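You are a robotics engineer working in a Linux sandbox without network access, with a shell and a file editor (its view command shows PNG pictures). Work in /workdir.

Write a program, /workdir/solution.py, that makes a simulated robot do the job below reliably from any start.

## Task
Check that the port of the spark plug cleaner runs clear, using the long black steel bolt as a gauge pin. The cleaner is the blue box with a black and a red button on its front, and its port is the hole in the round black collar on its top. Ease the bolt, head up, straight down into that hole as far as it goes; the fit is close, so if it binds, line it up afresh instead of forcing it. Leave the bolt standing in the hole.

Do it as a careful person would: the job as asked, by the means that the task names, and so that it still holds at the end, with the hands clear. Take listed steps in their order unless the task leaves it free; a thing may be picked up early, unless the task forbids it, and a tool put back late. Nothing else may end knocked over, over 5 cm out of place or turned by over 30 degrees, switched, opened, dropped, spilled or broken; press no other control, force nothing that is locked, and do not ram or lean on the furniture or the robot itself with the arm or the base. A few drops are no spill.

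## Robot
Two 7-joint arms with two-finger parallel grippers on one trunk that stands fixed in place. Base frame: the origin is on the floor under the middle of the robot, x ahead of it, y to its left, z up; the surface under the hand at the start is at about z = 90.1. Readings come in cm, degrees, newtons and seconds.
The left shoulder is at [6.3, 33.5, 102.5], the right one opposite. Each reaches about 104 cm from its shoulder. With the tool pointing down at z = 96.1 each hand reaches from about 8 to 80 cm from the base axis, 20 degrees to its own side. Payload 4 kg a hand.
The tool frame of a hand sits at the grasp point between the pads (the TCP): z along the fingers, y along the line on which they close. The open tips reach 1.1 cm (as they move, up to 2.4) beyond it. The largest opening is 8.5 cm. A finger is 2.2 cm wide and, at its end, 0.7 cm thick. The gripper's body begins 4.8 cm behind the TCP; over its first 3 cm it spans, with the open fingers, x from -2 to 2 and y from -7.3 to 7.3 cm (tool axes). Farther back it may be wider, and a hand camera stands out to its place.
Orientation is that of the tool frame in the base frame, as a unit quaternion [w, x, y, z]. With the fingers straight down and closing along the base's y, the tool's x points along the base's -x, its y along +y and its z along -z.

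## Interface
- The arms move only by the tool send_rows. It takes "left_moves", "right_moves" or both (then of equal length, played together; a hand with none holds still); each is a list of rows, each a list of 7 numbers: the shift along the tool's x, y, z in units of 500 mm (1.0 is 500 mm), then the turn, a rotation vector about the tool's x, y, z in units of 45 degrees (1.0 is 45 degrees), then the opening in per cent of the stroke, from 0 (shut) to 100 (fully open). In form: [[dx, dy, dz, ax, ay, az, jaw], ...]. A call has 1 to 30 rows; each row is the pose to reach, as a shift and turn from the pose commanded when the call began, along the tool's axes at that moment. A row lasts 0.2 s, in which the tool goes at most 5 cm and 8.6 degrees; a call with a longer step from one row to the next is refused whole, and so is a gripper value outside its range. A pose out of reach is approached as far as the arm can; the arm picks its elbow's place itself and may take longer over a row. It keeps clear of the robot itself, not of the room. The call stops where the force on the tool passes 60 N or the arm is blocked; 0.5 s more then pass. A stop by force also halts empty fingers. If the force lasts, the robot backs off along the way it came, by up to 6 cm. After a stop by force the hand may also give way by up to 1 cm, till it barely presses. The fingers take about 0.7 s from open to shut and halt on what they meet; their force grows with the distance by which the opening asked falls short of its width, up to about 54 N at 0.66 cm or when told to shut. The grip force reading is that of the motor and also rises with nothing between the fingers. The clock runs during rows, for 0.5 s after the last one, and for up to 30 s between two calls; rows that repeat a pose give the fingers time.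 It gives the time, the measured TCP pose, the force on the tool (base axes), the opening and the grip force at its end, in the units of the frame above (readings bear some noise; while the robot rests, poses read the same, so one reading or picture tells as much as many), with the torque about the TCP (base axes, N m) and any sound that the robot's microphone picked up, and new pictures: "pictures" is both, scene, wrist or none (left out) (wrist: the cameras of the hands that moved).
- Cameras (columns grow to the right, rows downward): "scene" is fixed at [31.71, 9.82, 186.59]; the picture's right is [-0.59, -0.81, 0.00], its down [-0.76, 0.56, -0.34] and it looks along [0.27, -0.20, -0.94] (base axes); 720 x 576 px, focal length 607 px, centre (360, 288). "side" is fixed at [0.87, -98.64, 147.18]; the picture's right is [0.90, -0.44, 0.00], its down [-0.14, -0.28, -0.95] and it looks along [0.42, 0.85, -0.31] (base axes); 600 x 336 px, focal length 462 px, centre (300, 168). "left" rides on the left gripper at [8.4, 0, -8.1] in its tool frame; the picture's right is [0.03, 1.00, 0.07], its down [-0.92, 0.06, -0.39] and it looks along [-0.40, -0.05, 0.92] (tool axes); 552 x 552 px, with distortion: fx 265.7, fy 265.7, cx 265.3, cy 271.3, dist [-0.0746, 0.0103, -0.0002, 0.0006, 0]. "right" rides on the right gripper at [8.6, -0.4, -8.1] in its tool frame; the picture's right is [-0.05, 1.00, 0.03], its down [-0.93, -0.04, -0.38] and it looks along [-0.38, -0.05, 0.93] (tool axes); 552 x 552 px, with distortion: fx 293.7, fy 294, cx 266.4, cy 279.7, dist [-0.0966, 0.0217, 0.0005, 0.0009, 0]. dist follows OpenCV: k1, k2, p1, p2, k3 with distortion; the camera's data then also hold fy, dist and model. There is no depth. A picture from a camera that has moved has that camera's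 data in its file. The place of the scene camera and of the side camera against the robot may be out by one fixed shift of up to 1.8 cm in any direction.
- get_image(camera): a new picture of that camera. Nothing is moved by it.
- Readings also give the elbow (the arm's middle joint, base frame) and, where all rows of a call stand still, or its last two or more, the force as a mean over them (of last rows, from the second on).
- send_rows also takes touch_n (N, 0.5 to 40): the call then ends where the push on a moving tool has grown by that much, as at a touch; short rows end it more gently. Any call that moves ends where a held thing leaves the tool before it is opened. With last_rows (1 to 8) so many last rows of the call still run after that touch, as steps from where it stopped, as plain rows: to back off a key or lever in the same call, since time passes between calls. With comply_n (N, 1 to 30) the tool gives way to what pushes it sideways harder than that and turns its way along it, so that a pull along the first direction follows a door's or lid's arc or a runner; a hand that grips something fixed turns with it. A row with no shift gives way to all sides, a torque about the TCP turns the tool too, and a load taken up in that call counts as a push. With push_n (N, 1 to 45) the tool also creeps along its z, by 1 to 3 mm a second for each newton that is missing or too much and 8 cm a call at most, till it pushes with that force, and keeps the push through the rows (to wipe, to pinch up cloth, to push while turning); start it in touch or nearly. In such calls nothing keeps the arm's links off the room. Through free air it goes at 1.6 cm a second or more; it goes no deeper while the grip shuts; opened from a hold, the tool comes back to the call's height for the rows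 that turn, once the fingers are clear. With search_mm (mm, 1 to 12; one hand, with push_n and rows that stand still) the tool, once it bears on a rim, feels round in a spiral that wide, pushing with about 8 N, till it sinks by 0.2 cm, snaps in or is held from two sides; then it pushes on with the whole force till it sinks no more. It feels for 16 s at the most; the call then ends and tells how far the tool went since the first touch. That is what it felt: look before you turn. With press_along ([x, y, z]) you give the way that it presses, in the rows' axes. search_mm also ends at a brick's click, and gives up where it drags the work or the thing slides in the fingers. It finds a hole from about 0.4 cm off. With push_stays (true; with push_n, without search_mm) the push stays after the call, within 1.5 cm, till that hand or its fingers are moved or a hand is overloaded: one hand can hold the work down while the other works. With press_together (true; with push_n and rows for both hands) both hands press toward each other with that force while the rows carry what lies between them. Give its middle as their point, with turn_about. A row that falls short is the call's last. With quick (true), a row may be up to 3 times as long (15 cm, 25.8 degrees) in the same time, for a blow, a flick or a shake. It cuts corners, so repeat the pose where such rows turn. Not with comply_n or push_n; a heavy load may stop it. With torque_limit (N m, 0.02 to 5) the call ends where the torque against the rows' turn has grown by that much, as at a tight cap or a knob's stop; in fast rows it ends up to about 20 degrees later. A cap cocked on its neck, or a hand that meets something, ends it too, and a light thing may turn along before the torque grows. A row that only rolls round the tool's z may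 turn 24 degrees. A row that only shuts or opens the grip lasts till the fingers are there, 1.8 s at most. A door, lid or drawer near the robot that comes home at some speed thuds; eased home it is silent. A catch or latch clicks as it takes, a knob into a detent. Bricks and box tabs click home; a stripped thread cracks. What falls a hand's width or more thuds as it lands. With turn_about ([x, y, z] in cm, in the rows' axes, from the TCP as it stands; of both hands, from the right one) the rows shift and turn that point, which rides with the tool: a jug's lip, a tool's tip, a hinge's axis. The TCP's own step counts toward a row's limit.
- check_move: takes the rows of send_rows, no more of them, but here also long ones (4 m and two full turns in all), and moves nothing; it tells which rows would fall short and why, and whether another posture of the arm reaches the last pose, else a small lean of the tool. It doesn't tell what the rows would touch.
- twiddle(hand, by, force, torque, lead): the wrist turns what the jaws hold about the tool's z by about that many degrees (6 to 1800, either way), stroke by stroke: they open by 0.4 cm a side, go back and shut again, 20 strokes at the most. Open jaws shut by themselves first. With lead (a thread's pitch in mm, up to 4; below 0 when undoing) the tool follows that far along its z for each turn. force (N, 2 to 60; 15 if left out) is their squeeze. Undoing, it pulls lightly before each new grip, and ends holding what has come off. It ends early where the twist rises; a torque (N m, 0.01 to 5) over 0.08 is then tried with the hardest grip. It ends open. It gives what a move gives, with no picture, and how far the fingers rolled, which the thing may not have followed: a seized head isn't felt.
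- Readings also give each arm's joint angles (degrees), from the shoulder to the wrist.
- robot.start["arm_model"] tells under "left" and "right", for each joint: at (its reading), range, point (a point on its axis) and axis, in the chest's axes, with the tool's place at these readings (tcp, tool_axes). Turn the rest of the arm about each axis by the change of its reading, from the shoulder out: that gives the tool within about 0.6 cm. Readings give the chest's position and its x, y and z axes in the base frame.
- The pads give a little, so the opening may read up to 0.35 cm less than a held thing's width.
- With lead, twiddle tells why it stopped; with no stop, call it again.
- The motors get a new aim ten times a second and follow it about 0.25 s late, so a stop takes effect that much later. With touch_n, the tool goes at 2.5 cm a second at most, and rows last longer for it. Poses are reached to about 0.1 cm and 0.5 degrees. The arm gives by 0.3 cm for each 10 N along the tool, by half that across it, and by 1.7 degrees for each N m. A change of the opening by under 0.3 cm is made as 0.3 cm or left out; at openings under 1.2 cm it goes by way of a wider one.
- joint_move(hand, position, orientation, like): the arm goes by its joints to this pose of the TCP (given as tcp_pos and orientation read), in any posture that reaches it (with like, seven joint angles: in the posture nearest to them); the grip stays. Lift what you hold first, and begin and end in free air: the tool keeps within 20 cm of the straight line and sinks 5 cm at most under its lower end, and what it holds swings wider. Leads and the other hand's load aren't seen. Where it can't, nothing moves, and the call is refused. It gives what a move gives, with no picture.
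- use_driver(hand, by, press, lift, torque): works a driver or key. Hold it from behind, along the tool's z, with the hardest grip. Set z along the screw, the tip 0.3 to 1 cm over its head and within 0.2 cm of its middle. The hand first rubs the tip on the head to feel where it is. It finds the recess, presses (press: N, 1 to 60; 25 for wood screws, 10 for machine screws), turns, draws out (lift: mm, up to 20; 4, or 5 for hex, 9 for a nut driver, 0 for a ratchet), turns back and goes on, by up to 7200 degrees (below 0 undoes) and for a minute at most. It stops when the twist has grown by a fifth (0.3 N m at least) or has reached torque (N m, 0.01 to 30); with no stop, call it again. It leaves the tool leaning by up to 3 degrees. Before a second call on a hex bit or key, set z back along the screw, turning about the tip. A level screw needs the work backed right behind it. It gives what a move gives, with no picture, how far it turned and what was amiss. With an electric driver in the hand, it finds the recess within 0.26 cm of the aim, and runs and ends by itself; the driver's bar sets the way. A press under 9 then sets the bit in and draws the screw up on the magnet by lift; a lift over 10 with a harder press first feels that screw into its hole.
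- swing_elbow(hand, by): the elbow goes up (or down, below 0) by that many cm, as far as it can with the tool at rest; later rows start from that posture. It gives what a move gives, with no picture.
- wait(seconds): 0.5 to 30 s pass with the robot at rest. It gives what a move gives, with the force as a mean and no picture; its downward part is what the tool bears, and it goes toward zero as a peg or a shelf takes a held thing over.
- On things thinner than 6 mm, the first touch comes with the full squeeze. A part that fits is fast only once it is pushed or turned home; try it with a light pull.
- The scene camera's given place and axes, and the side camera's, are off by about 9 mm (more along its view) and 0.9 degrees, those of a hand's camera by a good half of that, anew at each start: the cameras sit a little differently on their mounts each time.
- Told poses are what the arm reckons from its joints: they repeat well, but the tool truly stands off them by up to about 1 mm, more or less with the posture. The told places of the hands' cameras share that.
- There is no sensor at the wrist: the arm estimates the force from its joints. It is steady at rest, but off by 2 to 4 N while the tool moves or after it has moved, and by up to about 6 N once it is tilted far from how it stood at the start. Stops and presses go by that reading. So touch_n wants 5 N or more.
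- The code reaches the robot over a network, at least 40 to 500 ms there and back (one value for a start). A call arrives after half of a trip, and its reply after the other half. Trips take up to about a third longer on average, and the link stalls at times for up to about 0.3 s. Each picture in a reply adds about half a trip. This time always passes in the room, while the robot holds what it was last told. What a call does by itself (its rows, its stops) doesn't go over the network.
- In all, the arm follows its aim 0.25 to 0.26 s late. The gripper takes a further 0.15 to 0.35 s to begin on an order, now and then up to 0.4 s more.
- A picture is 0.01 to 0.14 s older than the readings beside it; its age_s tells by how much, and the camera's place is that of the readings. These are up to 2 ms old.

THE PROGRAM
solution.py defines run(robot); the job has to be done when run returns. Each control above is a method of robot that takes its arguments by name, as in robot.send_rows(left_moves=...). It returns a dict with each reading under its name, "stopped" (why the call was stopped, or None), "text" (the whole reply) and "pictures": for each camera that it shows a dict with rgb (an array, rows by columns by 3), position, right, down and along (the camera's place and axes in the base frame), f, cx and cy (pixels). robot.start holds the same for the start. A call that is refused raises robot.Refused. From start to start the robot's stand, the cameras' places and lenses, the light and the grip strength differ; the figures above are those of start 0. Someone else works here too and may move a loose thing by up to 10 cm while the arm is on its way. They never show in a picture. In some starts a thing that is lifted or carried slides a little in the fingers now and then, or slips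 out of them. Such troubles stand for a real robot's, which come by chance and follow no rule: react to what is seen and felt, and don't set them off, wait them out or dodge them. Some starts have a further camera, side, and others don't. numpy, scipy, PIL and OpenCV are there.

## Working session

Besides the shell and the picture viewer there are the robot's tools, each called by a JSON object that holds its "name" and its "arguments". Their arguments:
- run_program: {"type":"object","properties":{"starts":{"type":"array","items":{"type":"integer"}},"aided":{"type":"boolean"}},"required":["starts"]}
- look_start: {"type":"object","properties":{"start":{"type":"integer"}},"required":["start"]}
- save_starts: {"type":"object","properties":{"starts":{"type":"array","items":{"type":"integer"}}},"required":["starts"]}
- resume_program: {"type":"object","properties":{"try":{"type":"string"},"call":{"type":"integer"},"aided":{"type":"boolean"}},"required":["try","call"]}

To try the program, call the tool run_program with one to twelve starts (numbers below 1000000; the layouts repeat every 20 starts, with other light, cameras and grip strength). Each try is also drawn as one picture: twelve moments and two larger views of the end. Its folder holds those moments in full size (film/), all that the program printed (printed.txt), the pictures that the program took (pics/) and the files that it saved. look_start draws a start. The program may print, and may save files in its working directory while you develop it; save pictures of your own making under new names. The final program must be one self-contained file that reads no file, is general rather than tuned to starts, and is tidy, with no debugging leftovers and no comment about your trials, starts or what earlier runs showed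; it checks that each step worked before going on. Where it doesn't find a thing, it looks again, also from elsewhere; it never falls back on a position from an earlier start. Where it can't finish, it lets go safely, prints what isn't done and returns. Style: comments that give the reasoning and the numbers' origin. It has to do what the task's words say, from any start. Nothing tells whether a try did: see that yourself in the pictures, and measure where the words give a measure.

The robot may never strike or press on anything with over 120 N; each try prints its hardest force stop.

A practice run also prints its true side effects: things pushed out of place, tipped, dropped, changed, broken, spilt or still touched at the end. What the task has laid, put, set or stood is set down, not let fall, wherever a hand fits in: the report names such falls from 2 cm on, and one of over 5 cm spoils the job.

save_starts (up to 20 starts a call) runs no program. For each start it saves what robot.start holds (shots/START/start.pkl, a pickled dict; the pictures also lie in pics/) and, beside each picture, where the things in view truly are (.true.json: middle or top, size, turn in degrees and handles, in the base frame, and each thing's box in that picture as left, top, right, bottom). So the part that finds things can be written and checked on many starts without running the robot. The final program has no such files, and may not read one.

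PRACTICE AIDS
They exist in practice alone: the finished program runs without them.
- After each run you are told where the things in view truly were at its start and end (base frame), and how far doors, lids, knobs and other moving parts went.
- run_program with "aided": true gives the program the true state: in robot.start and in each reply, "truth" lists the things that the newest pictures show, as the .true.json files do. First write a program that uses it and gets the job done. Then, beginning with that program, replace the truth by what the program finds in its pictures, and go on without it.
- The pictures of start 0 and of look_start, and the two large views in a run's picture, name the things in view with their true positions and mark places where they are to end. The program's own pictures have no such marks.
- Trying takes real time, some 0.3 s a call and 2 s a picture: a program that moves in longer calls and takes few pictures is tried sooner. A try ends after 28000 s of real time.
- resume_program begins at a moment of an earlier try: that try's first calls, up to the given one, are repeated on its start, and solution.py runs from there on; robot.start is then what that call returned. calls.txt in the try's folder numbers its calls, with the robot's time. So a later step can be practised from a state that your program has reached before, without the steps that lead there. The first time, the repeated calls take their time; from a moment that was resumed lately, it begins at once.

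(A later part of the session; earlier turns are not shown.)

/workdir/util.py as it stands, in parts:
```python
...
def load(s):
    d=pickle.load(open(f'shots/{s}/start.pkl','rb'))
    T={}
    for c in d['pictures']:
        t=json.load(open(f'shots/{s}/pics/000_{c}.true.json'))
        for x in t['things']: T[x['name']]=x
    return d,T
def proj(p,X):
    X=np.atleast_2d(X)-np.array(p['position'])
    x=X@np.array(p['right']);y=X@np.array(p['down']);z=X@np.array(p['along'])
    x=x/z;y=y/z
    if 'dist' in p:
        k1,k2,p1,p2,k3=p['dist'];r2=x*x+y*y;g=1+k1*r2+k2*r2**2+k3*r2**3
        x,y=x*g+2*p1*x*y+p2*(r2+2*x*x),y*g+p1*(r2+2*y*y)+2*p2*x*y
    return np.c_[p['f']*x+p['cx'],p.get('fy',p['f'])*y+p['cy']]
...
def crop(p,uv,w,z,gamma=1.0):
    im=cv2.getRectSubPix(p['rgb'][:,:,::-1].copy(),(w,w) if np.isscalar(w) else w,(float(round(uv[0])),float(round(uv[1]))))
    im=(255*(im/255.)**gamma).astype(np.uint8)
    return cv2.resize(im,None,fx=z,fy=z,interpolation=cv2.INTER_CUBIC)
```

{"name": "run_program", "arguments": {"starts": [25,29,32,34,41,48], "aided": true}}

```text
start 25: the program ran to its end; ended at 28 s after 25 calls; force stops 0; side effects: none; picture: runs/005_start25/film.png
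truly, at the start (base frame, cm): long M14 bolt middle [52.8, -1.1, 90.6], turned -87.0 degrees; plug port top [89.6, 2.7, 98.7], turned -87.0 degrees; tail lamp bulb middle [67.8, -12.3, 92.1], turned -109.0 degrees; 68 mm wheel bearing middle [62.3, 33.3, 90.7], turned -60.0 degrees
truly, at the end (base frame, cm): long M14 bolt middle [65.2, -1.6, 90.6], turned 106.0 degrees; plug port top [89.6, 2.7, 98.7], turned -87.0 degrees; spark plug middle [73.0, 6.3, 90.6], turned -82.0 degrees; tail lamp bulb middle [73.9, -3.6, 92.1], turned -92.0 degrees; spark button middle [78.8, 0.2, 95.2], slid to -0.0 (shut 0.0, open 0.4); blast button middle [78.4, 6.7, 95.2], slid to -0.0 (shut 0.0, open 0.4); spark plug middle [74.5, 10.1, 90.6], turned -81.0 degrees; spark plug middle [73.3, 13.3, 90.6], turned -88.0 degrees; tail lamp bulb middle [67.8, -12.3, 92.1], turned -109.0 degrees; bulb test button middle [85.0, -23.7, 94.0], slid to -0.0 (shut 0.0, open 0.4); spark plug middle [72.8, 17.2, 90.6], turned -84.0 degrees; spark lead's boot middle [83.5, -4.5, 99.5], turned 3.0 degrees; tail lamp bulb middle [80.1, -15.4, 92.1], turned -40.0 degrees; bulb tester middle [92.7, -19.1, 93.9], turned -87.0 degrees; spark lead middle [93.7, -5.5, 101.8]; radiator cap middle [67.6, -29.4, 90.4], turned -61.0 degrees
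truly, parts that move: vent button slides from 0 (shut) to 4 (open) mm: -0 at the start, -0 to -0 on the way, -0 at the end; spark button slides from 0 (shut) to 4 (open) mm: -0 at the start, -0 to -0 on the way, -0 at the end; blast button slides from 0 (shut) to 4 (open) mm: -0 at the start, -0 to -0 on the way, -0 at the end; bearing packer feed lever turns from 0 (shut) to 70 (open) degrees: -0 at the start, -0 to -0 on the way, -0 at the end; plug shield turns from 0 (shut) to 100 (open) degrees: 96.4 at the start, 96.4 to 96.4 on the way, 96.4 at the end; bearing packer quill slides from 0 (shut) to 75 (open) mm: -0 at the start, -0 to -0 on the way, -0 at the end; bulb test button slides from 0 (shut) to 4 (open) mm: -0 at the start, -0 to -0 on the way, -0 at the end

start 29: the program ran to its end; ended at 60 s after 43 calls; force stops 0; side effects: none; picture: runs/005_start29/film.png
truly, at the start (base frame, cm): long M14 bolt middle [46.0, -10.0, 90.7], turned -97.0 degrees; plug port top [82.9, -12.3, 98.8], turned -97.0 degrees; tail lamp bulb middle [60.1, -18.2, 92.3], turned -50.0 degrees; tail lamp bulb middle [67.0, -31.2, 92.3], turned -119.0 degrees; tail lamp bulb middle [68.2, -22.2, 92.3], turned -105.0 degrees; 68 mm wheel bearing middle [61.1, 10.2, 90.9], turned -110.0 degrees; spark lead's boot middle [75.7, -18.4, 99.6], turned -7.0 degrees; spark button middle [71.8, -13.0, 95.3], slid to -0.0 (shut 0.0, open 0.4); bearing packer feed lever middle [78.8, 9.1, 121.9], turned to -0.0 degrees (shut 0.0, open 70.0); spark plug middle [68.3, -7.1, 90.7], turned -68.0 degrees; radiator cap middle [63.2, -46.3, 90.5], turned -49.0 degrees; spark plug middle [67.3, -3.3, 90.7], turned -83.0 degrees; blast button middle [72.6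, -6.6, 95.3], slid to -0.0 (shut 0.0, open 0.4); tool battery middle [54.2, -56.1, 93.0], turned -57.0 degrees; bulb test button middle [74.0, -37.7, 94.2], slid to -0.0 (shut 0.0, open 0.4); spark plug middle [68.2, 1.0, 90.7], turned -88.0 degrees
truly, at the end (base frame, cm): long M14 bolt middle [83.0, -12.4, 103.8], turned -96.0 degrees; plug port top [82.9, -12.3, 98.8], turned -97.0 degrees; spark lead's boot middle [75.7, -18.4, 99.6], turned -7.0 degrees; spark lead middle [85.6, -21.1, 102.0]; spark button middle [71.8, -13.0, 95.3], slid to -0.0 (shut 0.0, open 0.4); blast button middle [72.6, -6.6, 95.3], slid to -0.0 (shut 0.0, open 0.4); bulb tester middle [82.3, -34.4, 94.0], turned -97.0 degrees; spark plug middle [68.3, -7.1, 90.7], turned -68.0 degrees; plug shield middle [87.5, -12.9, 119.8], turned to 95.9 degrees (shut 0.0, open 100.0); tail lamp bulb middle [68.2, -22.2, 92.3], turned -105.0 degrees; spark plug middle [67.3, -3.3, 90.7], turned -83.0 degrees; bulb test button middle [74.0, -37.7, 94.2], slid to -0.0 (shut 0.0, open 0.4); tail lamp bulb middle [60.1, -18.2, 92.3], turned -50.0 degrees; spark plug middle [68.2, 1.0, 90.7], turned -88.0 degrees; tail lamp bulb middle [67.0, -31.2, 92.3], turned -119.0 degrees; spark plug middle [68.9, 5.2, 90.7], turned -77.0 degrees
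truly, parts that move: spark button slides from 0 (shut) to 4 (open) mm: -0 at the start, -0 to -0 on the way, -0 at the end; bearing packer feed lever turns from 0 (shut) to 70 (open) degrees: -0 at the start, -0 to -0 on the way, -0 at the end; blast button slides from 0 (shut) to 4 (open) mm: -0 at the start, -0 to -0 on the way, -0 at the end; bulb test button slides from 0 (shut) to 4 (open) mm: -0 at the start, -0 to -0 on the way, -0 at the end; vent button slides from 0 (shut) to 4 (open) mm: -0 at the start, -0 to -0 on the way, -0 at the end; cap tester pump turns from 0 (shut) to 32 (open) degrees: -0 at the start, -0 to -0 on the way, -0 at the end; plug shield turns from 0 (shut) to 100 (open) degrees: 95.9 at the start, 95.9 to 95.9 on the way, 95.9 at the end; bearing packer quill slides from 0 (shut) to 75 (open) mm: -0 at the start, -0 to -0 on the way, -0 at the end

start 32: the program ran to its end; ended at 42 s after 25 calls; force stops 0; side effects: none; picture: runs/005_start32/film.png
truly, at the start (base frame, cm): long M14 bolt middle [44.6, 3.8, 90.3], turned -84.0 degrees; plug port top [81.2, 9.7, 98.4], turned -84.0 degrees; bearing packer feed lever middle [72.4, 29.7, 121.4], turned to -0.0 degrees (shut 0.0, open 70.0); 68 mm wheel bearing middle [60.1, 29.5, 90.4], turned -39.0 degrees; tail lamp bulb middle [60.9, -3.5, 91.8], turned -118.0 degrees; 68 mm wheel bearing middle [57.4, 41.4, 90.4], turned -23.0 degrees; spark plug middle [63.9, 22.8, 90.3], turned -84.0 degrees; spark plug middle [65.1, 19.5, 90.3], turned -84.0 degrees; spark plug middle [65.1, 15.8, 90.3], turned -76.0 degrees; spark plug middle [64.2, 11.6, 90.3], turned -60.0 degrees; radiator cap middle [59.1, -27.6, 90.1], turned -108.0 degrees; 68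 mm wheel bearing middle [49.6, 51.8, 90.4], turned -98.0 degrees; bearing packer quill middle [75.3, 36.3, 106.7], slid to -0.0 (shut 0.0, open 7.5); blast button middle [69.8, 13.0, 94.9], slid to -0.0 (shut 0.0, open 0.4); tail lamp bulb middle [67.1, 0.4, 91.8], turned -49.0 degrees; tail lamp bulb middle [71.2, -13.1, 91.8], turned -31.0 degrees
truly, at the end (base frame, cm): long M14 bolt middle [44.9, 1.1, 90.3], turned 86.0 degrees; plug port top [81.2, 9.7, 98.4], turned -84.0 degrees; blast button middle [69.8, 13.0, 94.9], slid to -0.0 (shut 0.0, open 0.4); spark button middle [70.5, 6.6, 94.9], slid to -0.0 (shut 0.0, open 0.4); spark plug middle [64.2, 11.6, 90.3], turned -60.0 degrees; tail lamp bulb middle [71.2, -13.1, 91.8], turned -31.0 degrees; bulb test button middle [78.1, -17.0, 93.7], slid to -0.0 (shut 0.0, open 0.4); spark plug middle [65.1, 15.8, 90.3], turned -76.0 degrees; spark lead's boot middle [75.5, 2.2, 99.2], turned 6.0 degrees; tail lamp bulb middle [67.1, 0.4, 91.8], turned -49.0 degrees; tail lamp bulb middle [60.9, -3.5, 91.8], turned -118.0 degrees; spark plug middle [65.1, 19.5, 90.3], turned -84.0 degrees; spark plug middle [63.9, 22.8, 90.3], turned -84.0 degrees; spark lead middle [85.8, 1.8, 101.5]; bulb tester middle [85.5, -11.9, 93.6], turned -84.0 degrees; 68 mm wheel bearing middle [60.1, 29.5, 90.4], turned -39.0 degrees
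truly, parts that move: bearing packer feed lever turns from 0 (shut) to 70 (open) degrees: -0 at the start, -0 to -0 on the way, -0 at the end; bearing packer quill slides from 0 (shut) to 75 (open) mm: -0 at the start, -0 to -0 on the way, -0 at the end; blast button slides from 0 (shut) to 4 (open) mm: -0 at the start, -0 to -0 on the way, -0 at the end; vent button slides from 0 (shut) to 4 (open) mm: -0 at the start, -0 to -0 on the way, -0 at the end; cap tester pump turns from 0 (shut) to 32 (open) degrees: -0 at the start, -0 to -0 on the way, -0 at the end; spark button slides from 0 (shut) to 4 (open) mm: -0 at the start, -0 to -0 on the way, -0 at the end; plug shield turns from 0 (shut) to 100 (open) degrees: 90 at the start, 90 to 90 on the way, 90 at the end; bulb test button slides from 0 (shut) to 4 (open) mm: -0 at the start, -0 to -0 on the way, -0 at the end

start 34: the program ran to its end; ended at 54 s after 43 calls; force stops 0; side effects: none; picture: runs/005_start34/film.png
truly, at the start (base frame, cm): long M14 bolt middle [48.9, -10.4, 91.7], turned -94.0 degrees; plug port top [85.9, -11.2, 99.8], turned -94.0 degrees; 68 mm wheel bearing middle [59.7, 15.6, 91.8], turned -86.0 degrees; tail lamp bulb middle [65.0, -23.2, 93.2], turned -117.0 degrees; radiator cap middle [61.6, -39.3, 91.5], turned -51.0 degrees; tail lamp bulb middle [68.4, -12.7, 93.2], turned -119.0 degrees; tail lamp bulb middle [71.4, -23.6, 93.2], turned -72.0 degrees; spark plug middle [70.8, 5.2, 91.7], turned -84.0 degrees; spark plug middle [70.8, 1.4, 91.7], turned -88.0 degrees; 68 mm wheel bearing middle [67.6, 24.6, 91.8], turned -67.0 degrees; bearing packer feed lever middle [80.9, 10.0, 122.9], turned to -0.0 degrees (shut 0.0, open 70.0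); shop sponge middle [39.0, 45.5, 92.5]; 68 mm wheel bearing middle [62.9, 33.6, 91.8], turned -75.0 degrees
truly, at the end (base frame, cm): long M14 bolt middle [86.0, -11.2, 104.7], turned -95.0 degrees; plug port top [85.9, -11.2, 99.8], turned -94.0 degrees; spark lead middle [89.0, -19.9, 102.9]; spark lead's boot middle [78.9, -17.6, 100.6], turned -4.0 degrees; spark button middle [74.9, -12.4, 96.3], slid to -0.0 (shut 0.0, open 0.4); blast button middle [75.4, -5.9, 96.3], slid to -0.0 (shut 0.0, open 0.4); tail lamp bulb middle [68.4, -12.7, 93.2], turned -119.0 degrees; bulb tester middle [86.3, -33.3, 95.0], turned -94.0 degrees; spark plug middle [70.4, -6.3, 91.7], turned -115.0 degrees; plug shield middle [90.2, -11.5, 120.7], turned to 94.0 degrees (shut 0.0, open 100.0); tail lamp bulb middle [71.4, -23.6, 93.2], turned -72.0 degrees; bulb test button middle [78.0, -36.9, 95.1], slid to -0.0 (shut 0.0, open 0.4); spark plug middle [71.1, -2.4, 91.7], turned -99.0 degrees; spark plug middle [70.8, 1.4, 91.7], turned -88.0 degrees; tail lamp bulb middle [65.0, -23.2, 93.2], turned -117.0 degrees; spark plug middle [70.8, 5.2, 91.7], turned -84.0 degrees
truly, parts that move: bearing packer feed lever turns from 0 (shut) to 70 (open) degrees: -0 at the start, -0 to -0 on the way, -0 at the end; bulb test button slides from 0 (shut) to 4 (open) mm: -0 at the start, -0 to -0 on the way, -0 at the end; spark button slides from 0 (shut) to 4 (open) mm: -0 at the start, -0 to -0 on the way, -0 at the end; vent button slides from 0 (shut) to 4 (open) mm: -0 at the start, -0 to -0 on the way, -0 at the end; blast button slides from 0 (shut) to 4 (open) mm: -0 at the start, -0 to -0 on the way, -0 at the end; plug shield turns from 0 (shut) to 100 (open) degrees: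 94 at the start, 94 to 94 on the way, 94 at the end

start 41: the program ran to its end; ended at 46 s after 43 calls; force stops 0; side effects: none; picture: runs/005_start41/film.png
truly, at the start (base frame, cm): long M14 bolt middle [46.4, -3.2, 91.9], turned -88.0 degrees; plug port top [83.4, -0.2, 100.0], turned -88.0 degrees; 68 mm wheel bearing middle [53.6, 30.9, 92.0], turned -115.0 degrees; tail lamp bulb middle [62.4, -9.6, 93.4], turned -145.0 degrees; 68 mm wheel bearing middle [62.8, 28.4, 92.0], turned -24.0 degrees; spark plug middle [67.2, 14.7, 91.9], turned -81.0 degrees; bearing packer feed lever middle [76.2, 20.4, 123.0], turned to -0.0 degrees (shut 0.0, open 70.0); spark plug middle [67.3, 10.7, 91.9], turned -89.0 degrees; shop sponge middle [31.0, 51.4, 92.7]; 68 mm wheel bearing middle [59.2, 39.7, 92.0], turned -100.0 degrees; radiator cap middle [63.2, -34.1, 91.7], turned -122.0 degrees; spark plug middle [67.4, 7.2, 91.9], turned -89.0 degrees; tail lamp bulb middle [70.1, -21.9, 93.4], turned -113.0 degrees; spark plug middle [66.9, 3.5, 91.9], turned -86.0 degrees
truly, at the end (base frame, cm): long M14 bolt middle [83.5, -0.1, 104.9], turned -99.0 degrees; plug port top [83.4, -0.2, 100.0], turned -88.0 degrees; spark lead middle [87.3, -8.5, 103.1]; spark lead's boot middle [77.1, -7.3, 100.8], turned 2.0 degrees; spark button middle [72.5, -2.5, 96.5], slid to -0.0 (shut 0.0, open 0.4); blast button middle [72.3, 4.0, 96.5], slid to -0.0 (shut 0.0, open 0.4); spark plug middle [66.9, 3.5, 91.9], turned -86.0 degrees; bulb tester middle [86.0, -22.2, 95.2], turned -88.0 degrees; plug shield middle [88.0, -0.1, 120.9], turned to 96.0 degrees (shut 0.0, open 100.0); spark plug middle [67.4, 7.2, 91.9], turned -89.0 degrees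; tail lamp bulb middle [72.0, -15.3, 93.4], turned -97.0 degrees; bulb test button middle [78.1, -26.6, 95.3], slid to -0.0 (shut 0.0, open 0.4); spark plug middle [67.3, 10.7, 91.9], turned -89.0 degrees; tail lamp bulb middle [62.4, -9.6, 93.4], turned -145.0 degrees; tail lamp bulb middle [70.1, -21.9, 93.4], turned -113.0 degrees; spark plug middle [67.2, 14.7, 91.9], turned -81.0 degrees
truly, parts that move: bearing packer feed lever turns from 0 (shut) to 70 (open) degrees: -0 at the start, -0 to -0 on the way, -0 at the end; vent button slides from 0 (shut) to 4 (open) mm: -0 at the start, -0 to -0 on the way, -0 at the end; bulb test button slides from 0 (shut) to 4 (open) mm: -0 at the start, -0 to -0 on the way, -0 at the end; spark button slides from 0 (shut) to 4 (open) mm: -0 at the start, -0 to -0 on the way, -0 at the end; blast button slides from 0 (shut) to 4 (open) mm: -0 at the start, -0 to -0 on the way, -0 at the end; plug shield turns from 0 (shut) to 100 (open) degrees: 96 at the start, 96 to 96 on the way, 96 at the end

start 48: the program ran to its end; ended at 41 s after 43 calls; force stops 0; side effects: none; picture: runs/005_start48/film.png
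truly, at the start (base frame, cm): long M14 bolt middle [49.7, 2.7, 90.7], turned -85.0 degrees; plug port top [86.3, 7.9, 98.8], turned -85.0 degrees; tail lamp bulb middle [66.0, -6.1, 92.3], turned -93.0 degrees; tail lamp bulb middle [69.5, -17.4, 92.3], turned -80.0 degrees; 68 mm wheel bearing middle [63.6, 31.3, 90.9], turned -28.0 degrees; spark plug middle [69.6, 17.8, 90.7], turned -86.0 degrees; spark plug middle [69.1, 22.2, 90.7], turned -111.0 degrees; spark plug middle [69.9, 14.3, 90.7], turned -86.0 degrees; 68 mm wheel bearing middle [56.5, 42.4, 90.9], turned -56.0 degrees
truly, at the end (base frame, cm): long M14 bolt middle [86.3, 7.9, 103.8], turned -95.0 degrees; plug port top [86.3, 7.9, 98.8], turned -85.0 degrees; spark lead's boot middle [80.5, 0.5, 99.6], turned 5.0 degrees; spark lead middle [90.7, -0.1, 102.0]; blast button middle [75.0, 11.4, 95.3], slid to -0.0 (shut 0.0, open 0.4); spark button middle [75.6, 5.0, 95.3], slid to -0.0 (shut 0.0, open 0.4); tail lamp bulb middle [77.4, -5.9, 92.3], turned -110.0 degrees; spark plug middle [70.6, 9.9, 90.7], turned -109.0 degrees; plug shield middle [90.1, 8.2, 119.6], turned to 90.4 degrees (shut 0.0, open 100.0); bulb tester middle [90.2, -13.8, 94.0], turned -85.0 degrees; spark plug middle [69.9, 14.3, 90.7], turned -86.0 degrees; bulb test button middle [82.7, -18.7, 94.2], slid to -0.0 (shut 0.0, open 0.4); spark plug middle [69.6, 17.8, 90.7], turned -86.0 degrees; spark plug middle [69.1, 22.2, 90.7], turned -111.0 degrees; tail lamp bulb middle [66.0, -6.1, 92.3], turned -93.0 degrees; tail lamp bulb middle [69.5, -17.4, 92.3], turned -80.0 degrees
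truly, parts that move: vent button slides from 0 (shut) to 4 (open) mm: -0 at the start, -0 to -0 on the way, -0 at the end; cap tester pump turns from 0 (shut) to 32 (open) degrees: -0 at the start, -0 to -0 on the way, -0 at the end; spark button slides from 0 (shut) to 4 (open) mm: -0 at the start, -0 to -0 on the way, -0 at the end; blast button slides from 0 (shut) to 4 (open) mm: -0 at the start, -0 to -0 on the way, -0 at the end; bearing packer feed lever turns from 0 (shut) to 70 (open) degrees: -0 at the start, -0 to -0 on the way, -0 at the end; plug shield turns from 0 (shut) to 100 (open) degrees: 90.4 at the start, 90.4 to 90.4 on the way, 90.4 at the end; bearing packer quill slides from 0 (shut) to 75 (open) mm: -0 at the start, -0 to -0 on the way, -0 at the end; bulb test button slides from 0 (shut) to 4 (open) mm: -0 at the start, -0 to -0 on the way, -0 at the end
```

```bash
cd /workdir; for s in 25 32; do echo == $s; grep -v '^right_\|^chest\|^left_' runs/005_start$s/out.txt | sed 's/err.*F/F/; s/.size.: \[2.4, 2.1, 9.9\]//' | tail -22; done; for s in 29 34 41 48; do echo == $s; grep '^   \|touch' runs/005_start$s/out.txt | grep 'b16\|b2\|touch\|held\|lift\|up \|near \|hov\|in \|end ' | sed "s/, .size.: \[2.4, 2.1, 9.9\]//; s/'centre'://"; grep '^left t' runs/005_start$s/out.txt | tail -3 | head -1 | cut -c1-190; done
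```

```text
== 25
    p2 {'centre': [52.8, -1.1, 90.6], 'yaw': -87.0, 'tilt': 92, } [-28.2    3.84   4.57]
left t 16.1 at [ 52.82  -1.07 106.59] F [-1.1, -0.8, -2.4] w 8.53 q [47.7, 40.0, 30.1, 47.8, -18.9, 95.6, -25.6] None
    b16 {'centre': [52.8, -1.1, 90.6], 'yaw': -87.0, 'tilt': 92, } [-0.12 -0.   15.99]
left t 17.7 at [54.81 -0.98 99.33] F [-0.7, 0.8, -1.6] w 3.84 q [41.1, 49.6, 27.0, 42.4, -23.9, 98.8, -26.9] None
    b7 {'centre': [60.8, 2.4, 90.6], 'yaw': -86.0, 'tilt': 92, } [ 7.38 -3.01  7.74]
left t 19.2 at [62.9   2.61 94.3 ] F [-0.4, 1.2, -1.7] w 3.84 q [31.1, 61.5, 25.5, 25.4, -25.6, 102.6, -24.9] None
    b2 {'centre': [60.8, 2.4, 90.6], 'yaw': -86.0, 'tilt': 92, } [-1.56  0.07  3.96]
left t 22.1 at [62.83  2.48 92.11] F [-0.5, 1.0, -1.2] w 3.84 q [32.1, 61.2, 25.3, 30.4, -25.1, 98.1, -23.9] stopped in row 11 (left hand): the force on the tool changed by as much as was asked; the commanded pose now lies on the row's line, as far along as the tool got
touch 2.4099999999999966
left t 22.9 at [62.84  2.51 92.41] F [0.1, 0.5, -2.3] w 3.84 q [32.0, 61.1, 25.3, 29.9, -25.1, 98.6, -24.0] None
left t 24.3 at [62.84  2.51 92.42] F [0.1, 0.5, -1.5] w 1.4 q [32.0, 61.1, 25.3, 29.9, -25.1, 98.6, -24.0] None
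    held {'centre': [60.8, 2.4, 90.6], 'yaw': -86.0, 'tilt': 92, } [-1.77 -0.04  2.08]
left t 25.3 at [62.85  2.63 96.32] F [-1.6, 0.0, -2.0] w 1.4 q [30.1, 61.6, 24.6, 21.0, -25.4, 106.2, -25.7] None
    lift {'centre': [60.8, 2.5, 94.6], 'yaw': -87.0, 'tilt': 92, } [-1.79  0.    1.99]
left t 27.3 at [ 64.12   2.65 102.56] F [2.1, 1.0, -3.0] w 0.0 q [60.1, 34.2, 42.7, 79.8, -12.5, 43.5, -22.4] stopped in row 6 (left hand): the held thing left the tool; the commanded pose is now the measured one
    up {'centre': [65.2, -1.6, 90.6], 'yaw': 106.0, 'tilt': 93, } [-5.59  3.91 10.76]
    upr {'centre': [65.2, -1.6, 90.6], 'yaw': 106.0, 'tilt': 93, } [-5.59  3.91 10.76]
t: 27.3
left joints allow a turn about the tool's z of: [240.0, -180.0]
heard: thud
stopped in row 6 (left hand): the held thing left the tool; the commanded pose is now the measured one
    lost {'centre': [65.2, -1.6, 90.6], 'yaw': 106.0, 'tilt': 93, } [-5.59  3.91 10.76]
== 32
    p1 {'centre': [44.6, 3.8, 90.3], 'yaw': -84.0, 'tilt': 92, } [-28.1    5.84   4.83]
right t 17.7 at [ 69.1  -14.31 112.34] F [-0.1, 1.3, -0.8] w 8.52 q [0.7, 32.2, 11.9, 76.9, -70.2, 69.7, 99.9] None
    p2 {'centre': [44.6, 3.8, 90.3], 'yaw': -84.0, 'tilt': 92, } [-28.1    5.9    4.75]
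left t 20.6 at [ 44.56   3.79 106.18] F [0.7, 2.6, 2.7] w 8.52 q [42.1, 23.8, 8.1, 73.3, -3.1, 82.9, -34.2] None
    b16 {'centre': [44.6, 3.8, 90.3], 'yaw': -84.0, 'tilt': 92, } [-6.000e-02 -1.000e-02  1.588e+01]
left t 23.3 at [46.64  4.   99.09] F [0.1, 1.7, 1.1] w 3.88 q [36.7, 32.9, 8.1, 72.1, -9.4, 82.0, -34.3] None
    b7 {'centre': [44.6, 3.8, 90.3], 'yaw': -84.0, 'tilt': 92, } [-0.78 -0.05  8.99]
left t 25.4 at [46.64  4.03 94.  ] F [0.2, 1.4, 2.8] w 3.88 q [36.5, 35.3, 7.5, 77.7, -9.6, 74.2, -33.0] None
    b2 {'centre': [44.6, 3.8, 90.3], 'yaw': -84.0, 'tilt': 92, } [-1.5   0.01  3.96]
left t 29.3 at [46.68  4.04 91.77] F [-1.1, 3.1, 3.1] w 3.88 q [36.7, 36.5, 7.4, 79.9, -9.3, 70.6, -32.5] stopped in row 11 (left hand): the force on the tool changed by as much as was asked; the commanded pose now lies on the row's line, as far along as the tool got
touch 2.3699999999999903
left t 30.6 at [46.63  4.01 92.08] F [0.1, 2.0, 0.5] w 3.88 q [36.4, 36.3, 7.3, 79.6, -9.8, 71.2, -32.6] None
left t 32.4 at [46.62  4.01 92.09] F [0.3, 1.8, -0.1] w 1.4 q [36.4, 36.3, 7.3, 79.6, -9.7, 71.2, -32.7] None
    held {'centre': [44.6, 3.8, 90.3], 'yaw': -84.0, 'tilt': 92, } [-1.76 -0.01  2.06]
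left t 34.6 at [46.56  4.02 96.11] F [0.1, 2.1, 0.6] w 0.0 q [36.5, 34.0, 7.4, 75.9, -9.3, 77.1, -33.5] stopped in row 1 (left hand): the held thing left the tool; the commanded pose is now the measured one
    lift {'centre': [44.9, 1.1, 90.3], 'yaw': 86.0, 'tilt': 92, } [-1.12  2.73  6.03]
left t 39.7 at [ 57.26   9.68 109.4 ] F [0.8, 0.1, -0.6] w 0.0 q [71.1, 21.2, 33.9, 132.2, 138.5, 49.3, -170.0] None
    up {'centre': [44.9, 1.1, 90.3], 'yaw': 86.0, 'tilt': 92, } [-20.83   9.62  -8.04]
    upr {'centre': [44.9, 1.1, 90.3], 'yaw': 86.0, 'tilt': 92, } [-20.83   9.62  -8.04]
t: 39.7
left joints allow a turn about the tool's z of: [170.0, -10.0]
    lost {'centre': [44.9, 1.1, 90.3], 'yaw': 86.0, 'tilt': 92, } [-20.83   9.62  -8.04]
== 29
    b16 { [46.0, -10.0, 90.7], 'yaw': -97.0, 'tilt': 92} [ 1.000e-02 -6.000e-02  1.605e+01]
    b2 { [46.0, -10.0, 90.7], 'yaw': -97.0, 'tilt': 92} [-1.42 -0.05  4.03]
touch 2.4200000000000017
    held { [46.0, -10.0, 90.7], 'yaw': -97.0, 'tilt': 92} [-1.8  -0.01  2.08]
    lift { [46.0, -10.0, 94.7], 'yaw': -97.0, 'tilt': 92} [-1.77  0.08  1.97]
    up { [60.7, -12.5, 107.7], 'yaw': -96.0, 'tilt': 180} [-1.82 -0.03  2.12]
    near { [77.6, -12.4, 107.7], 'yaw': -95.0, 'tilt': 179} [-1.81  0.02  2.04]
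    hov { [82.8, -12.5, 107.7], 'yaw': -95.0, 'tilt': 180} [-1.87  0.06  2.07]
    hov2 { [82.9, -12.4, 106.5], 'yaw': -95.0, 'tilt': 180} [-1.85  0.07  2.08]
    in { [83.0, -12.3, 103.8], 'yaw': -96.0, 'tilt': 180} [-1.81  0.03  2.04]
    end { [83.0, -12.4, 103.8], 'yaw': -96.0, 'tilt': 180} [-1.73  0.09 10.19]
left t 55.1 at [ 81.31 -12.11 105.93] err [0.07 0.03 2.08] [-0.07 -0.25 -0.28] F [-1.0, 3.6, 1.6] w 1.41 q [53.0, 55.7, 21.4, 65.5, 102.0, 30.1, -130.4] stopped in row 15 (left hand): the fo
== 34
    b16 { [48.9, -10.4, 91.7], 'yaw': -94.0, 'tilt': 92} [-0.11  0.02 16.02]
    b2 { [48.9, -10.4, 91.7], 'yaw': -94.0, 'tilt': 92} [-1.5  -0.03  4.11]
touch 2.3800000000000097
    held { [48.9, -10.3, 91.7], 'yaw': -94.0, 'tilt': 92} [-1.84 -0.03  2.06]
    lift { [48.8, -10.4, 95.7], 'yaw': -94.0, 'tilt': 93} [-1.88 -0.01  2.08]
    up { [63.7, -11.4, 108.6], 'yaw': -95.0, 'tilt': 179} [-1.89  0.02  2.15]
    near { [80.7, -11.3, 108.4], 'yaw': -95.0, 'tilt': 179} [-1.99 -0.08  2.17]
    hov { [85.8, -11.3, 108.5], 'yaw': -95.0, 'tilt': 179} [-1.9   0.02  2.05]
    hov2 { [85.9, -11.1, 107.3], 'yaw': -95.0, 'tilt': 179} [-2.   -0.06  2.12]
    in { [85.9, -11.2, 104.8], 'yaw': -95.0, 'tilt': 179} [-1.85  0.02  2.08]
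    end { [86.0, -11.2, 104.7], 'yaw': -95.0, 'tilt': 180} [-1.860e+00 -1.000e-02  1.016e+01]
left t 49.9 at [ 84.18 -11.02 106.98] err [-0.04  0.01  2.24] [-0.05 -0.09 -0.12] F [0.1, 1.8, 0.8] w 1.41 q [67.4, 74.7, 81.4, 61.6, -62.0, 10.0, -10.8] stopped in row 14 (left hand): the f
== 41
    b16 { [46.4, -3.2, 91.9], 'yaw': -88.0, 'tilt': 92} [-1.000e-02  5.000e-02  1.603e+01]
    b2 { [46.4, -3.2, 91.9], 'yaw': -88.0, 'tilt': 92} [-1.52  0.03  4.12]
touch 2.3400000000000034
    held { [46.4, -3.2, 91.9], 'yaw': -88.0, 'tilt': 92} [-1.8   0.03  2.01]
    lift { [46.4, -3.2, 95.9], 'yaw': -88.0, 'tilt': 92} [-1.76  0.03  2.02]
    up { [61.0, -0.4, 108.9], 'yaw': -99.0, 'tilt': 179} [-1.82  0.02  1.95]
    near { [78.0, -0.4, 108.9], 'yaw': -100.0, 'tilt': 179} [-1.84  0.12  1.96]
    hov { [83.2, -0.5, 108.8], 'yaw': -99.0, 'tilt': 179} [-1.79  0.15  1.98]
    hov2 { [83.4, -0.1, 107.6], 'yaw': -99.0, 'tilt': 179} [-1.82  0.05  1.95]
    in { [83.4, -0.1, 104.9], 'yaw': -99.0, 'tilt': 179} [-1.79  0.09  1.94]
    end { [83.5, -0.1, 104.9], 'yaw': -99.0, 'tilt': 180} [-1.76  0.09 10.1 ]
left t 43.3 at [ 81.8    0.12 106.99] err [0.02 0.04 2.08] [ 0.05 -0.26  0.11] F [0.5, -0.6, 0.8] w 1.4 q [25.4, 46.8, -14.5, 82.6, 131.8, 44.7, -135.0] stopped in row 15 (left hand): the fo
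== 48
    b16 { [49.7, 2.7, 90.7], 'yaw': -85.0, 'tilt': 92} [-0.17  0.07 15.9 ]
    b2 { [49.7, 2.7, 90.7], 'yaw': -85.0, 'tilt': 92} [-1.46 -0.08  4.01]
touch 2.480000000000004
    held { [49.7, 2.7, 90.7], 'yaw': -85.0, 'tilt': 92} [-1.78 -0.01  2.15]
    lift { [49.6, 2.8, 94.6], 'yaw': -85.0, 'tilt': 92} [-1.81 -0.01  2.12]
    up { [64.1, 7.8, 107.8], 'yaw': -95.0, 'tilt': 180} [-1.76 -0.09  2.12]
    near { [81.1, 7.9, 107.6], 'yaw': -94.0, 'tilt': 180} [-1.78 -0.09  2.12]
    hov { [86.2, 7.8, 107.7], 'yaw': -94.0, 'tilt': 180} [-1.76 -0.02  2.07]
    hov2 { [86.3, 7.9, 106.6], 'yaw': -95.0, 'tilt': 180} [-1.72 -0.05  2.06]
    in { [86.3, 7.9, 103.8], 'yaw': -95.0, 'tilt': 180} [-1.76 -0.07  2.08]
    end { [86.3, 7.9, 103.8], 'yaw': -95.0, 'tilt': 180} [-1.63 -0.08 10.07]
left t 38.4 at [ 84.56   7.99 105.89] err [-0.01 -0.03  2.11] [-0.06 -0.01 -0.29] F [-2.3, -2.0, 1.1] w 1.4 q [57.4, 59.2, 63.2, 88.5, 8.3, -24.3, -57.9] stopped in row 15 (left hand): the f
```

```bash
cd /workdir && python3 -c "
from util import *
rows=[]
for s in (29,34,41,48):
    L={l[0]:l for l in pickle.load(open(f'runs/005_start{s}/log.pkl','rb'))}
    row=[]
    for k in ('lift','near','hov','hov2'):
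        p=L[k][2]; uv=proj(p,np.array(L[k][3]['left_tcp_pos']))[0]
        row.append(crop(p,uv+[0,0],(91,241),2.2))
    rows.append(np.hstack(row))
cv2.imwrite('pics/a.png',np.vstack([np.hstack(rows[:2]),np.hstack(rows[2:])]))
"
```

```text
(no output)
```

View /workdir/pics/a.png

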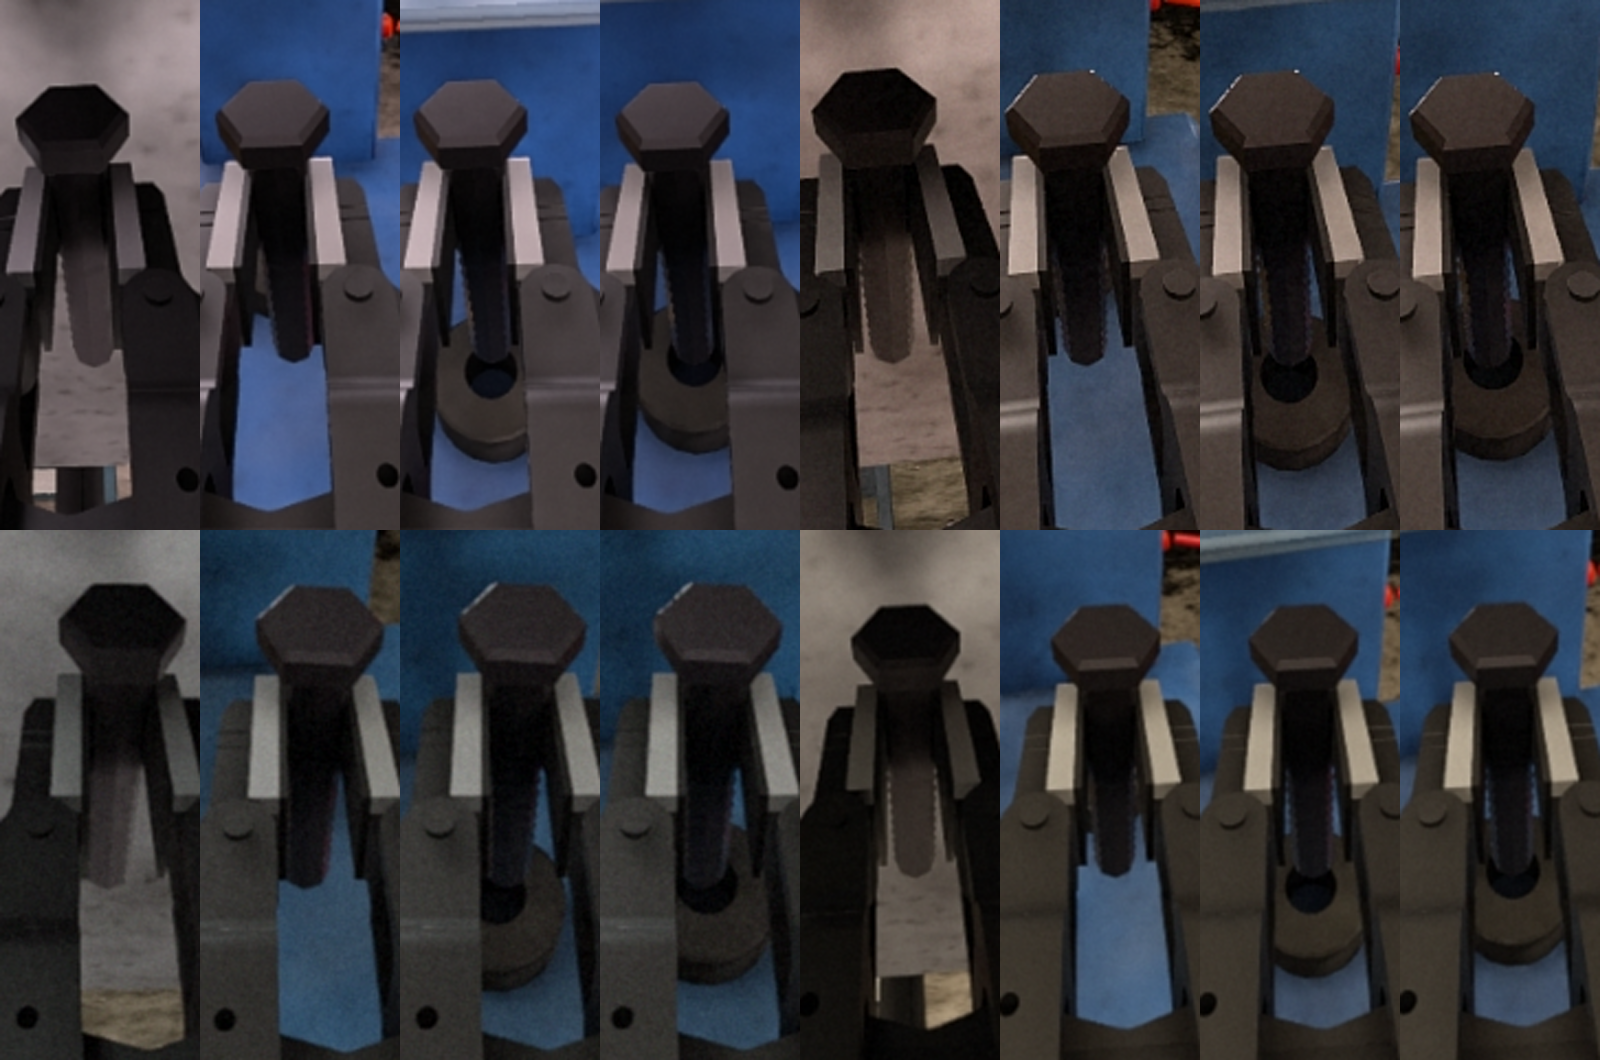

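```bash
cd /workdir && cat > solution.py <<'E'
import numpy as np, cv2, pickle
from scipy.spatial.transform import Rotation as Rot
UP = np.array([0, 0, 1.])
OUT = []; LOG = []
def say(*a): OUT.append(' '.join(str(x) for x in a))
def level(h): return np.array([np.cos(np.radians(h)), np.sin(np.radians(h)), 0.0])
def axes(heading, dip):
    d = np.radians(dip); f = level(heading)
    z = f * np.cos(d) - UP * np.sin(d); x = f * np.sin(d) + UP * np.cos(d)
    return np.column_stack([x, np.cross(z, x), z])
def wrap(a): return (a + 180) % 360 - 180
class Lost(Exception): pass
class Hand:
    def __init__(s, robot, side):
        s.robot, s.side = robot, side; s.sign = 1 if side == 'left' else -1
        s.shoulder = np.array([6.3, 33.5 * s.sign, 102.5]); s.read(robot.start)
        s.p, s.R = s.pos.copy(), s.rot.copy(); s.heading = -180. * s.sign; s.dip = 90.; s.jaw = 100
    def read(s, r):
        s.last = r; w, x, y, z = r[s.side + '_orientation']
        s.pos = np.array(r[s.side + '_tcp_pos']); s.rot = Rot.from_quat([x, y, z, w]).as_matrix()
    def az(s, p): return np.degrees(np.arctan2(p[1] - s.shoulder[1], p[0] - s.shoulder[0]))
    def go(s, p=None, heading=None, dip=None, jaw=None, step=3.5, **kw):
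        p = s.p if p is None else np.array(p, float)
        heading = s.heading if heading is None else s.az(p) + wrap(heading - s.az(p)); dip = s.dip if dip is None else dip
        if jaw is not None: s.jaw = jaw
        a = np.r_[s.p, s.heading, s.dip]; b = np.r_[p, heading, dip]
        n = max(1, int(np.ceil(max(np.linalg.norm((b - a)[:3]) / step, np.linalg.norm((b - a)[3:]) / 7.5))))
        path = np.linspace(a, b, n + 1)[1:]
        for k in range(0, n, 30):
            part = path[k:k + 30]
            rows = [np.r_[s.R.T @ (q[:3] - s.p) / 50, Rot.from_matrix(s.R.T @ axes(*q[3:])).as_rotvec(degrees=True) / 45, s.jaw].tolist() for q in part]
            r = s.robot.send_rows(**{s.side + '_moves': rows}, **kw); s.read(r)
            s.p, s.heading, s.dip = part[-1][:3].copy(), *part[-1][3:]; s.R = axes(s.heading, s.dip)
            say(s.side, 't', r['t'], s.pos, 'err', np.round(s.pos - s.p, 2), np.round(Rot.from_matrix(s.rot @ s.R.T).as_rotvec(degrees=True), 1), 'F', r[s.side + '_ft_force'], 'w', r[s.side + '_grip_width'], 'q', np.round(r[s.side + '_joint angles']), 'elb', np.round(r[s.side + '_elbow']), r['stopped'])
            if r['stopped']:
                if 'as was asked' in r['stopped']: s.p[2] = s.pos[2]; break
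                raise Lost(r['stopped'])
    def shot(s, tag, cam=None):
        cam = cam or s.side
        r = s.robot.get_image(camera=cam)
        LOG.append((tag, cam, r['pictures'][cam], {k: v for k, v in s.last.items() if k != 'pictures'}, r.get('truth')))
        for t in r.get('truth') or []:
            if 'bolt' in t['name']:
                say('   ', tag, t['centre'], t['yaw'], t['tilt'], t['size'], np.round(s.rot.T @ (np.array(t['centre']) - s.pos), 2)); return t
        say('   ', tag, None)

def run(robot):
    np.set_printoptions(suppress=True)
    try: run2(robot)
    finally:
        open('out.txt', 'w').write('\n'.join(OUT) + '\n'); pickle.dump(LOG, open('log.pkl', 'wb'))

def run2(robot):
    T = {t['name']: t for t in robot.start['truth']}
    for c in robot.start['pictures']: LOG.append(('start_' + c, c, robot.start['pictures'][c], {k: v for k, v in robot.start.items() if k != 'pictures'}, robot.start['truth']))
    port = np.array(T['plug port']['top']); b = T['long M14 bolt']; ph = T['plug port']['yaw'] + 90
    table = port[2] - 9; home = np.array(b['centre'])
    h, o = Hand(robot, 'left'), Hand(robot, 'right')
    if home[1] < -3: h, o = o, h
    o.go([35, 35 * o.sign, 120])
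    for attempt in range(3):
        try:
            bolt = np.array(b['centre']); hd = b['yaw'] + 90
            if bolt[0] > port[0] - 21 or bolt[2] > table + 1.5: say('GIVE UP'); return
            h.go(bolt + 16 * UP, hd, 90, jaw=100); b = h.shot('b16') or b
            for k in (7, 2):
                bolt = np.array(b['centre']); hd = b['yaw'] + 90
                p = bolt + level(hd) * 1.8 - 2.0 * axes(hd, 98)[:, 2]
                h.go(p + k * UP, hd, 98, jaw=40); b = h.shot('b%d' % k) or b
            h.go(p - 1.5 * UP, step=0.3, touch_n=6); say('touch', h.pos[2] - table)
            h.go(h.p + 0.2 * UP); h.go(jaw=0)
            h.go(h.p + 2.5 * UP); h.shot('lift')
            az = h.az(home); spot = h.shoulder * [1, 1, 0] + 61 * level(az) + table * UP
            h.go(spot + 5 * UP, az); h.shot('turned')
            h.go(spot + 11 * UP, az, 10); h.shot('up')
            h.go(spot + 20 * UP + [3, 0, 0], (az + ph) / 2)
            f = level(ph)
            h.go(port - 18 * f + 11 * UP, ph); h.shot('far')
            h.go(port - 10 * f + 11 * UP + 4.5 * level(ph - 90), ph); h.shot('side')
            h.go(port - 7 * f + 11 * UP, ph); b = h.shot('near')
            h.go(h.p + (port - np.array(b['centre'])) * [1, 1, 0]); b = h.shot('hov')
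            h.go(h.p + (port - np.array(b['centre'])) * [1, 1, 0] - 1.2 * UP); b = h.shot('hov2')
            h.go(h.p - 4 * UP, step=0.25, touch_n=6); h.shot('in')
            h.go(jaw=50); h.go(h.p - 8 * h.R[:, 2]); h.shot('end')
            return
        except Lost as e:
            say('LOST', e)
            h.go([40, 20 * h.sign, table + 28], jaw=100); h.go(dip=70); b = h.shot('lost'); b = h.shot('lost_scene', 'scene') or b
            if not b: return
E
```

```text
(no output)
```

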